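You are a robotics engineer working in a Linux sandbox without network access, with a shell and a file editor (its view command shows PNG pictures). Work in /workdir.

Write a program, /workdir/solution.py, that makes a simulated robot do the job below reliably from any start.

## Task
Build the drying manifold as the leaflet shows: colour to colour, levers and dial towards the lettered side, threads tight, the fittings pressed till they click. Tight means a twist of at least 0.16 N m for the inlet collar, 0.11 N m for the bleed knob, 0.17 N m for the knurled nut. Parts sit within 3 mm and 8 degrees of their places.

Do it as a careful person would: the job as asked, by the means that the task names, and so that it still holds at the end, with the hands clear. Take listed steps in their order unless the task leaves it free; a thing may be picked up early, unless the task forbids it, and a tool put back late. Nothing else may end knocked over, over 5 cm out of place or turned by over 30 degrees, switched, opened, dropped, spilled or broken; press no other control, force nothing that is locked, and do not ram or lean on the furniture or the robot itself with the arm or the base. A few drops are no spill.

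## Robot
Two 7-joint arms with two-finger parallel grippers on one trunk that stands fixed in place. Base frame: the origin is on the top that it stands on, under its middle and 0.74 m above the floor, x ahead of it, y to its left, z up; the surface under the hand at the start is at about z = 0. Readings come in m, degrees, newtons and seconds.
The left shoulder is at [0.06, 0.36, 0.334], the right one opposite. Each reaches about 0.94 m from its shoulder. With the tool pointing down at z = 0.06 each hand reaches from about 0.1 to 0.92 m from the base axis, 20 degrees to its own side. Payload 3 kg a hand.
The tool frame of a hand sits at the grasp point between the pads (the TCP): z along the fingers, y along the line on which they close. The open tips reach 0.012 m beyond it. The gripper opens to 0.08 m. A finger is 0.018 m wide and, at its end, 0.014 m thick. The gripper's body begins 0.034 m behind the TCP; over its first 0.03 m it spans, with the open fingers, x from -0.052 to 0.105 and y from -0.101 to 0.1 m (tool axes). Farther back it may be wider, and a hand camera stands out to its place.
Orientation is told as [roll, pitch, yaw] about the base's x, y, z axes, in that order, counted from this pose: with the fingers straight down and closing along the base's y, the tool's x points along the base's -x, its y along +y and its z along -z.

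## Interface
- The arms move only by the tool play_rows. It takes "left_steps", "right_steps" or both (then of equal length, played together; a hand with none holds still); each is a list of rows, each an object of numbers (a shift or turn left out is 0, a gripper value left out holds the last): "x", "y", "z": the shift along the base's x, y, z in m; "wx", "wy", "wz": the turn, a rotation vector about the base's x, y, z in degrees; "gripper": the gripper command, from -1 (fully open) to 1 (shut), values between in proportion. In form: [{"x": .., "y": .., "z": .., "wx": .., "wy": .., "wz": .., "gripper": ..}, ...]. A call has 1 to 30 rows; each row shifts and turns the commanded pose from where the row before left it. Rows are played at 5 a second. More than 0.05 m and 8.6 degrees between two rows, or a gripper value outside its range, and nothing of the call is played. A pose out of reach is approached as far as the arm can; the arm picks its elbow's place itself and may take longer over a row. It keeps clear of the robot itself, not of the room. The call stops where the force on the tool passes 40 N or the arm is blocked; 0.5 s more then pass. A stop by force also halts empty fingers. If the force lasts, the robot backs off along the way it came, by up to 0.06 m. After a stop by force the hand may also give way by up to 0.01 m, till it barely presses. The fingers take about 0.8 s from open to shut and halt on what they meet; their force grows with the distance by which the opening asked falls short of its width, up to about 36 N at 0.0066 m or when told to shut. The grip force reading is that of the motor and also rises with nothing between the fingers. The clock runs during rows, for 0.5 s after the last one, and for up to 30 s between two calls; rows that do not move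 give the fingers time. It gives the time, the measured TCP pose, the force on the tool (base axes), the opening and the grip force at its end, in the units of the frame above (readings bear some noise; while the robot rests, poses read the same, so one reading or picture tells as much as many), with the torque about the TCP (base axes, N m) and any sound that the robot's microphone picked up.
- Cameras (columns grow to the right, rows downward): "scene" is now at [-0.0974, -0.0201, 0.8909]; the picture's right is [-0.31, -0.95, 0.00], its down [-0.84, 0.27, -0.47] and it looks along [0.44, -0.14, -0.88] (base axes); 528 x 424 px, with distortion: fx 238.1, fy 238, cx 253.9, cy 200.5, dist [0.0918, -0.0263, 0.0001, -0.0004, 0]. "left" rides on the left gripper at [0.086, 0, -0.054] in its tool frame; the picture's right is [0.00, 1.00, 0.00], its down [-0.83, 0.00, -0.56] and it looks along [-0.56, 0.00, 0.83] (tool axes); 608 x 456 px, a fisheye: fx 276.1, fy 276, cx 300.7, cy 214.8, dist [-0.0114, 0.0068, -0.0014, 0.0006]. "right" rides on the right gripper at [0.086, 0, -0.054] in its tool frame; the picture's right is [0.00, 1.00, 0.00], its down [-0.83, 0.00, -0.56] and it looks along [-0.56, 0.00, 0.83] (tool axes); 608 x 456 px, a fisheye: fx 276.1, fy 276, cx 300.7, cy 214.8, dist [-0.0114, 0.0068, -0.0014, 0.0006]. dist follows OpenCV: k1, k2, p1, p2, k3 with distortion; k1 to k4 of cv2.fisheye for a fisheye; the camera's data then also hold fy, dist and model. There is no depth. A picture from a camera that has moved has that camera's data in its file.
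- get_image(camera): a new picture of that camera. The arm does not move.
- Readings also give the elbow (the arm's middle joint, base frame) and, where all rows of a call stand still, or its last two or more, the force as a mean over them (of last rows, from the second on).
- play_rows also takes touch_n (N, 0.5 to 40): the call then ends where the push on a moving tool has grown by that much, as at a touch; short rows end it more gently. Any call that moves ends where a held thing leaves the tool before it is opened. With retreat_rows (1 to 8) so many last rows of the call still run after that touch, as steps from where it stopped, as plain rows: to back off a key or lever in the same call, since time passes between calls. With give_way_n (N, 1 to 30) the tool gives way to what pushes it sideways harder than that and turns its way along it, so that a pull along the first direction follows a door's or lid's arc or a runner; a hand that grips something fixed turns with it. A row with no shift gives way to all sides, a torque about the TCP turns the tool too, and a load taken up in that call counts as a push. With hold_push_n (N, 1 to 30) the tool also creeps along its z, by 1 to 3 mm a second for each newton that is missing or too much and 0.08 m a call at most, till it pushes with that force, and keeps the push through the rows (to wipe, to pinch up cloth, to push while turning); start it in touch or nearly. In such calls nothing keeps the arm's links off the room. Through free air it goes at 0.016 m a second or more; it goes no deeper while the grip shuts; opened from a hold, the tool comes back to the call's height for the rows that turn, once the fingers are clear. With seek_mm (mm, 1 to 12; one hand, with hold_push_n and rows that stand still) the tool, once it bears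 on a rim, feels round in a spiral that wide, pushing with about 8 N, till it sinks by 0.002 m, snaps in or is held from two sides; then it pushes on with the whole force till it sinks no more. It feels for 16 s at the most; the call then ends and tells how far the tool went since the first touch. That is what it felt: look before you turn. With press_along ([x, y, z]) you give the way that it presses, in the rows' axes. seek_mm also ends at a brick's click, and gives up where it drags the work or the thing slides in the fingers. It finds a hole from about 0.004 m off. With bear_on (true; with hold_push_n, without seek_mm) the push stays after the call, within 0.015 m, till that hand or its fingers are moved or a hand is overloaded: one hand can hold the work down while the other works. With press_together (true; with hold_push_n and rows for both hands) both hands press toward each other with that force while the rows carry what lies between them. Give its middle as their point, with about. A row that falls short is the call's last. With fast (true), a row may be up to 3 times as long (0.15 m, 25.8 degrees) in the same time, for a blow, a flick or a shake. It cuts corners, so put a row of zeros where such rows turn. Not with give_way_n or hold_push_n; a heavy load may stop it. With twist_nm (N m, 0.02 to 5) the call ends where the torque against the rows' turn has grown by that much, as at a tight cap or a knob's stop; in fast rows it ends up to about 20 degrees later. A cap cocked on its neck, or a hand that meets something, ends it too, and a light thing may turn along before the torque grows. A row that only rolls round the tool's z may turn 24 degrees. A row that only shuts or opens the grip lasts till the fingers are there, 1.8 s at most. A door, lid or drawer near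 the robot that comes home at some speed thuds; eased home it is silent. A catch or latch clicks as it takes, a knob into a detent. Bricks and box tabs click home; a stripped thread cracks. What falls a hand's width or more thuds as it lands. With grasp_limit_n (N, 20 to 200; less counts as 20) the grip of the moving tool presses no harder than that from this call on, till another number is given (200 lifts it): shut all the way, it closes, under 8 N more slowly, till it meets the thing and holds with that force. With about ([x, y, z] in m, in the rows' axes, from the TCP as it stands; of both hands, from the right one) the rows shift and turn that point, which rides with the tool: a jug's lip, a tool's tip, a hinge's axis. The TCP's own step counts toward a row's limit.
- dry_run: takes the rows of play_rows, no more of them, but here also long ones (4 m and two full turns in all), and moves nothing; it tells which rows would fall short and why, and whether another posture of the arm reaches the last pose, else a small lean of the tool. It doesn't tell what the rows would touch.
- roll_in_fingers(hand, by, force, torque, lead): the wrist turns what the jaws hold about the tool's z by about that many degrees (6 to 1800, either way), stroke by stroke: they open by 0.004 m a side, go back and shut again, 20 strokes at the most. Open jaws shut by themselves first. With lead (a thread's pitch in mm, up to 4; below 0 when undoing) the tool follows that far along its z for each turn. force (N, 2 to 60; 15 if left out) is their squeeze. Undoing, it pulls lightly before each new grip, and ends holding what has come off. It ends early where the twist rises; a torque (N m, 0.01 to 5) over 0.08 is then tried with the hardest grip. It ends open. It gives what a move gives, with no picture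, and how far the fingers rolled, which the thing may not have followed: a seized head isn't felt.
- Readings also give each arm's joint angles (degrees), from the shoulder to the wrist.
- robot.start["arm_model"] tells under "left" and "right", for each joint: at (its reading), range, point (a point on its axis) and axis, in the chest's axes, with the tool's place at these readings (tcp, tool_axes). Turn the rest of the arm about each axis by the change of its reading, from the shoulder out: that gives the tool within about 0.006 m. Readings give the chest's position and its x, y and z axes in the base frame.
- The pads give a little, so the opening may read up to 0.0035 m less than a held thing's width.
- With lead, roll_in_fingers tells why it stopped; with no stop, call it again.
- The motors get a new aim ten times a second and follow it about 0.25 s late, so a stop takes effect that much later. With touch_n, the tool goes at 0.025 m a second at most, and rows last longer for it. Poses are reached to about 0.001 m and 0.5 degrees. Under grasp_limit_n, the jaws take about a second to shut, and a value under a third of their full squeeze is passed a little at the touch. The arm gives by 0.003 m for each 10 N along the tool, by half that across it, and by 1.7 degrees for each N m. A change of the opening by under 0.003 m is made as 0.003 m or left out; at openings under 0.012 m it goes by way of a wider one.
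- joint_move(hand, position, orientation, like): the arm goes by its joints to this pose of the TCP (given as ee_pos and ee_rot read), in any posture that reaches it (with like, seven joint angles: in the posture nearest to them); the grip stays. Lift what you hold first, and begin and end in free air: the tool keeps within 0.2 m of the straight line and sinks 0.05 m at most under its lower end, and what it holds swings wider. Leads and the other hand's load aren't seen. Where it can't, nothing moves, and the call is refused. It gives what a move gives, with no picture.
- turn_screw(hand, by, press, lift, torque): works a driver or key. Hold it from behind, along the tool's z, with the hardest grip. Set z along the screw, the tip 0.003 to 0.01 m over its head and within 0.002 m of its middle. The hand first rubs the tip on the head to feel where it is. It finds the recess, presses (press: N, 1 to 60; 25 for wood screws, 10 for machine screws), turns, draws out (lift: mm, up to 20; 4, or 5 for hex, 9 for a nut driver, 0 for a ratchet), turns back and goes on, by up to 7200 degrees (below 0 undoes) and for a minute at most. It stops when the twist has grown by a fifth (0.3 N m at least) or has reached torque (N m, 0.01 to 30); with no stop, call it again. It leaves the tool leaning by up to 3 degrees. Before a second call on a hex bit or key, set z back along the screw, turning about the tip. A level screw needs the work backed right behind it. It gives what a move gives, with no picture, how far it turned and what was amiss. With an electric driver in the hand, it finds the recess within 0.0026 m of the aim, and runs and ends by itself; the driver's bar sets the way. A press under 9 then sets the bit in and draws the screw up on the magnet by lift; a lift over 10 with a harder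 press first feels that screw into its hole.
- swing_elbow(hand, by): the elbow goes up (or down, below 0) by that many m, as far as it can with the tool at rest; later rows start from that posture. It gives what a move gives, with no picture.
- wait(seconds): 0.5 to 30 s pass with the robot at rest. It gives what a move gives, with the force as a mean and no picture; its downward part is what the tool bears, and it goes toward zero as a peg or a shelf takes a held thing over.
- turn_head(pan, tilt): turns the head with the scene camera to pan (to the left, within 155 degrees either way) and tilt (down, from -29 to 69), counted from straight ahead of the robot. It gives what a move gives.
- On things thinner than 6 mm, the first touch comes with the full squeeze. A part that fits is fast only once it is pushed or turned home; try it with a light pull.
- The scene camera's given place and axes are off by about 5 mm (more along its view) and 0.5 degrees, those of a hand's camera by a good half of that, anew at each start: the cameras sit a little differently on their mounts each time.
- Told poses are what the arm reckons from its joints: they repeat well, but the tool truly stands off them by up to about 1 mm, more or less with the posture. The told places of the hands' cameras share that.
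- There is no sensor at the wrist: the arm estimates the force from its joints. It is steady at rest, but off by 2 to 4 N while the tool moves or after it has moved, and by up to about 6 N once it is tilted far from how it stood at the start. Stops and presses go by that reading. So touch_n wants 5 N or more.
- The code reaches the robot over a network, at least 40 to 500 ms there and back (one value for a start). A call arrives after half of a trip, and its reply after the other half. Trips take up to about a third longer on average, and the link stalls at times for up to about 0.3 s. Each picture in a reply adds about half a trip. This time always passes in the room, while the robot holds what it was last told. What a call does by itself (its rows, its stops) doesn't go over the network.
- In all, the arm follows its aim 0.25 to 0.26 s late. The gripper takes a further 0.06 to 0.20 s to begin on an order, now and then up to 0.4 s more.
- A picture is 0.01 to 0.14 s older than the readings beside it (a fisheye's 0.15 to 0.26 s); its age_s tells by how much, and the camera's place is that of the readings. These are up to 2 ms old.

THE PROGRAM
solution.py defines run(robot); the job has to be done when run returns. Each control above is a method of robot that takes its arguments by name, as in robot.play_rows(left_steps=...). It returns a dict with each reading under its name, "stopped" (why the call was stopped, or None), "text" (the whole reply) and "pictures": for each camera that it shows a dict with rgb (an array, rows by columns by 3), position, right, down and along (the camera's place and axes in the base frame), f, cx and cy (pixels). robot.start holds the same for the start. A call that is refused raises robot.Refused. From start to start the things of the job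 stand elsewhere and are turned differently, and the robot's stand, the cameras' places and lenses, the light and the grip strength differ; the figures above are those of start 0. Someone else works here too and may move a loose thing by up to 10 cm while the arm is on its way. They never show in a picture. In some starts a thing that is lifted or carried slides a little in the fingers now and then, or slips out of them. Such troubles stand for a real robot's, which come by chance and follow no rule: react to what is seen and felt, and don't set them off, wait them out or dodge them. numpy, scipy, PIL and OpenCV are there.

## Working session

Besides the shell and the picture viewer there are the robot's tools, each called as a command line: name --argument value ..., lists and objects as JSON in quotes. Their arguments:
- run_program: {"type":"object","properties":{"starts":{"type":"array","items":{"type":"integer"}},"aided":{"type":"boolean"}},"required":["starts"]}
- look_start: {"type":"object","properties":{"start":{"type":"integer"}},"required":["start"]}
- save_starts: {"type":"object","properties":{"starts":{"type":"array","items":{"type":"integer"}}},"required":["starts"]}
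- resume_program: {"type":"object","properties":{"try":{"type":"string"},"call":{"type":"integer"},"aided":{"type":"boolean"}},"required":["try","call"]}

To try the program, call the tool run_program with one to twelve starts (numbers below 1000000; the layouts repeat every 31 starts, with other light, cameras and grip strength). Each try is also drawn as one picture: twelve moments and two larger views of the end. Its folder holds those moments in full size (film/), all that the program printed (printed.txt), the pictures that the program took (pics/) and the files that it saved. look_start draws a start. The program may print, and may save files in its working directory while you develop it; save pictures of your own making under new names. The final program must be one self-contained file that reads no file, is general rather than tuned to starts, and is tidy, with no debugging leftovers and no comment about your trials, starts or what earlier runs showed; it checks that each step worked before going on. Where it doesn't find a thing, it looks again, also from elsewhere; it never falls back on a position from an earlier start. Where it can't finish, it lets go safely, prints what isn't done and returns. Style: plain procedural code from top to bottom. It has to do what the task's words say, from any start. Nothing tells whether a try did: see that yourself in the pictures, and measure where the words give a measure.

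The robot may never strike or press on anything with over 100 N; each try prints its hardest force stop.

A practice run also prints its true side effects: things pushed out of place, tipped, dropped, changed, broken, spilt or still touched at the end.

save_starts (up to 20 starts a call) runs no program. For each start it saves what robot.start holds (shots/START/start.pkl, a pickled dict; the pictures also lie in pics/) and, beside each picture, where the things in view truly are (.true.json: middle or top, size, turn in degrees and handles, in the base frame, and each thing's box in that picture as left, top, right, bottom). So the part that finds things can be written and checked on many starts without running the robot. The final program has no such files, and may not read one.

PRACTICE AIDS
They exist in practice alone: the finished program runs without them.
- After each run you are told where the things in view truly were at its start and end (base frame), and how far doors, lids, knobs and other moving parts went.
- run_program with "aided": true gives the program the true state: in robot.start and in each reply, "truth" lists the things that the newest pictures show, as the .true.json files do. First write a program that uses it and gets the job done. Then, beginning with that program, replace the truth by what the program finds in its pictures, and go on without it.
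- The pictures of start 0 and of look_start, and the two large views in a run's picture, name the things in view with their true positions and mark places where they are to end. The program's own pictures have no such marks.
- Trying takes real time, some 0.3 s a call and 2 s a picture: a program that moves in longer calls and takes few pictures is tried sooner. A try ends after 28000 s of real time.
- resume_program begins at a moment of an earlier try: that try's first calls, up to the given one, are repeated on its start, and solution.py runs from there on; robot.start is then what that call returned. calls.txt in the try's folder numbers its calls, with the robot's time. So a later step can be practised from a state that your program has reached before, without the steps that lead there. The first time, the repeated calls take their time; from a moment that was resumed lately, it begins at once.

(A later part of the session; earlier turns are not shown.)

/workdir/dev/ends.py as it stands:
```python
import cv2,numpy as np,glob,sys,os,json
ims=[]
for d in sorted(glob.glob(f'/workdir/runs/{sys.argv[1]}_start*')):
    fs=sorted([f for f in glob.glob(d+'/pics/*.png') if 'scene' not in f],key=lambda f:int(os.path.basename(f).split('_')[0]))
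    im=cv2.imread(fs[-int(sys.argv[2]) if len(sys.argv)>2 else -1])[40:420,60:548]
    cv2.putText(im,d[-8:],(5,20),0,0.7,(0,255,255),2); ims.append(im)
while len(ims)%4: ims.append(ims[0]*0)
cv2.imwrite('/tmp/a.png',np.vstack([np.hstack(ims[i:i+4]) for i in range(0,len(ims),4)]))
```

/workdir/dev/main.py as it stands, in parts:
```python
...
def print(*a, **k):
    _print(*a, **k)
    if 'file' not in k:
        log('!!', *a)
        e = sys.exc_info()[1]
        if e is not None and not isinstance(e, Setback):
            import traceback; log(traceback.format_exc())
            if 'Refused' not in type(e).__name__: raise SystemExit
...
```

```bash
cd /workdir; python dev/ends.py 046; cp /tmp/a.png /tmp/ends.png; for s in 228 247; do ls runs/046_start$s/pics | grep png | sort -n | tail -42 | sed 's/.png//' | tr '\n' ' '; echo; done; cmp solution.py runs/046_start228/solution.py && echo same
```

```text
1710_right 1714_right 1720_left 1732_left 1740_left 1746_right 1750_right 1756_right 1777_right 1785_left 1797_right 1810_left 1811_right 1825_left 1833_left 1839_right 1843_right 1849_right 1862_left 1863_right 1877_left 1886_left 1892_right 1896_right 1900_right 1906_left 1910_left 1914_left 1918_left 1923_right 1928_left 1933_right 1937_right 1946_right 1956_left 1960_left 1964_left 1969_right 1973_right 1982_right 1993_left 1997_left 
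1678_right 1682_right 1686_right 1691_right 1695_right 1699_right 1703_right 1708_right 1729_right 1733_right 1741_right 1745_right 1750_right 1769_right 1773_right 1786_right 1790_right 1804_right 1808_right 1817_scene 1820_left 1823_left 1826_left 1829_left 1832_left 1835_left 1838_left 1841_left 1846_right 1849_right 1852_right 1855_right 1858_right 1861_right 1864_right 1867_right 1871_right 1875_right 1888_right 1892_right 1906_right 1911_right 
same
```

View /tmp/ends.png

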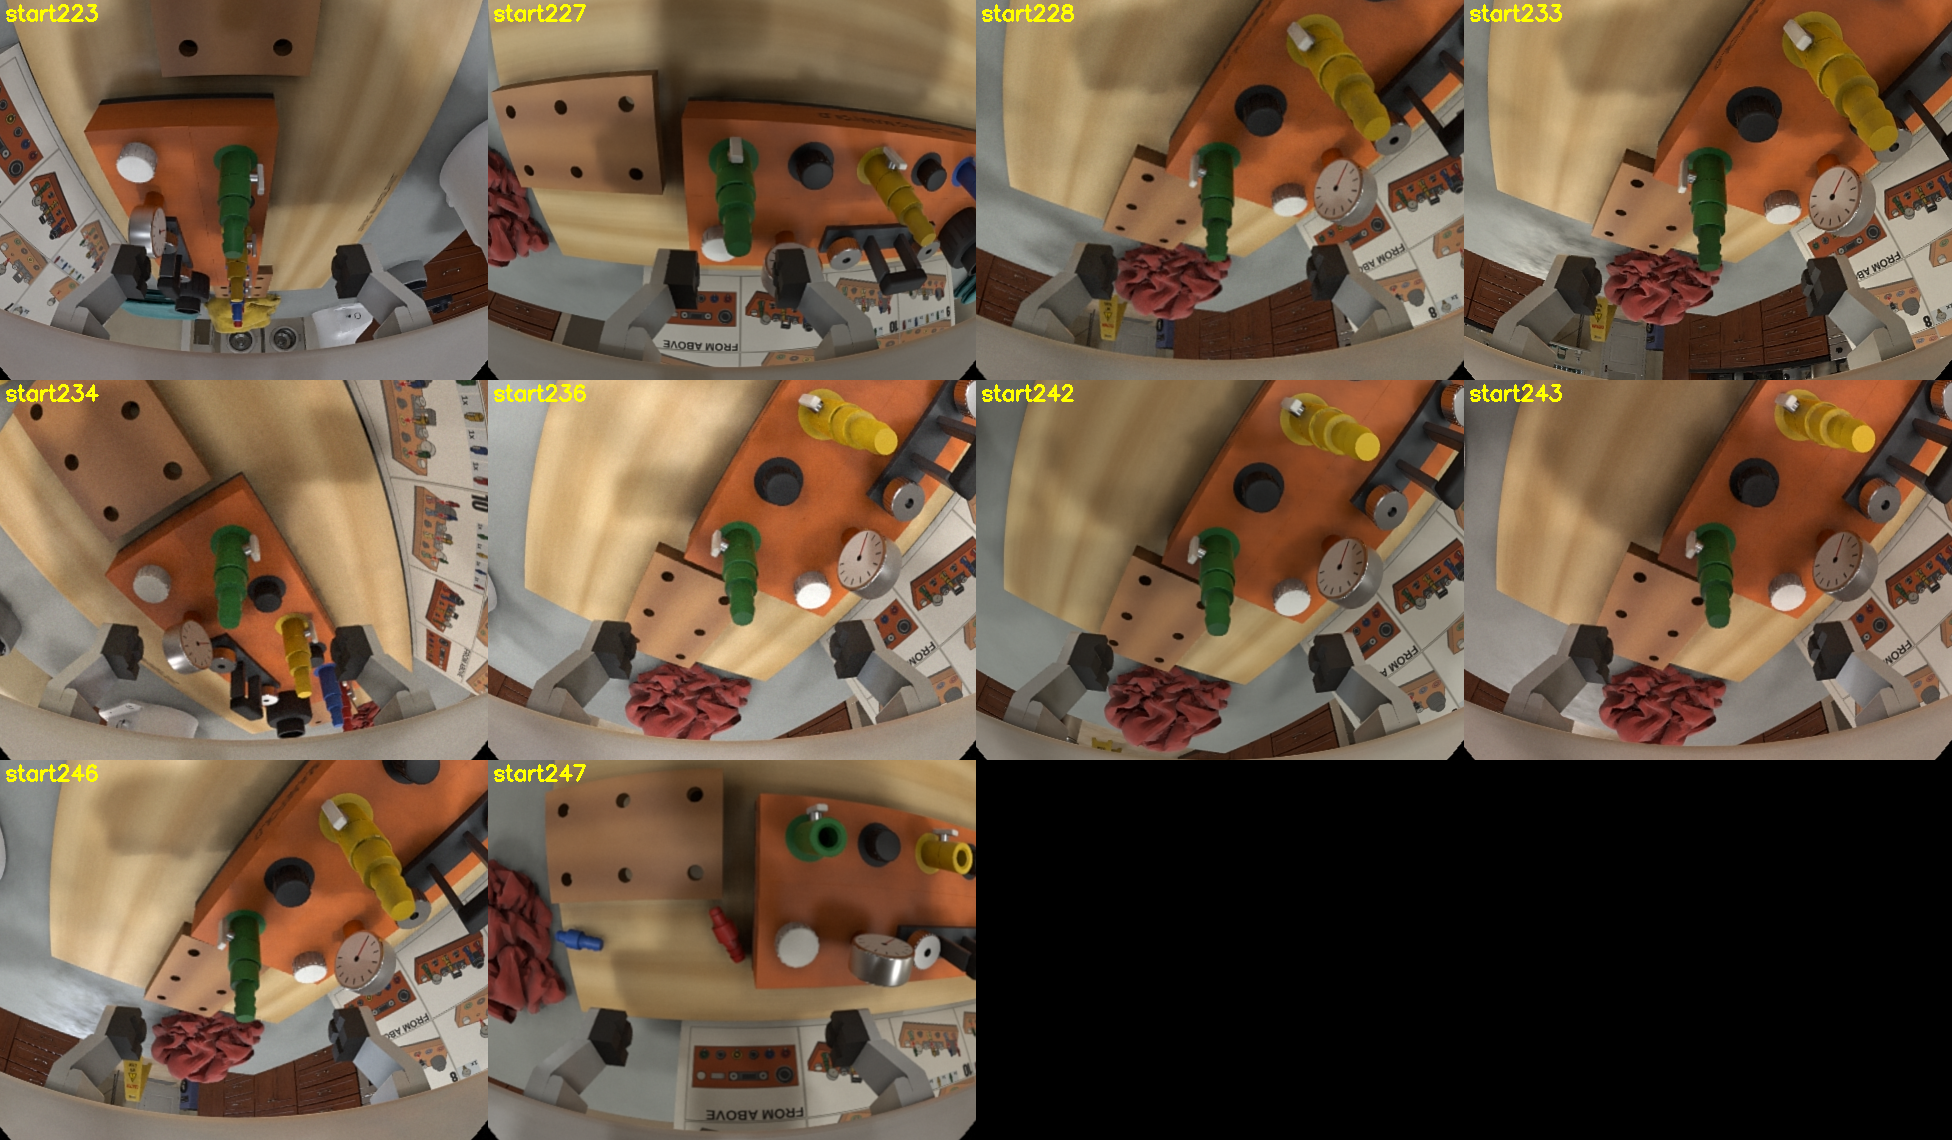

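```bash
cd /workdir && cmp solution.py dev/solution_v3.py && echo same && python3 -c "import ast;ast.parse(open('solution.py').read());print('parses')" && wc -l solution.py && grep -nE "open\(|np\.load|pickle|imread|imwrite|truth" solution.py | head
```

```text
same
parses
1973 solution.py
```

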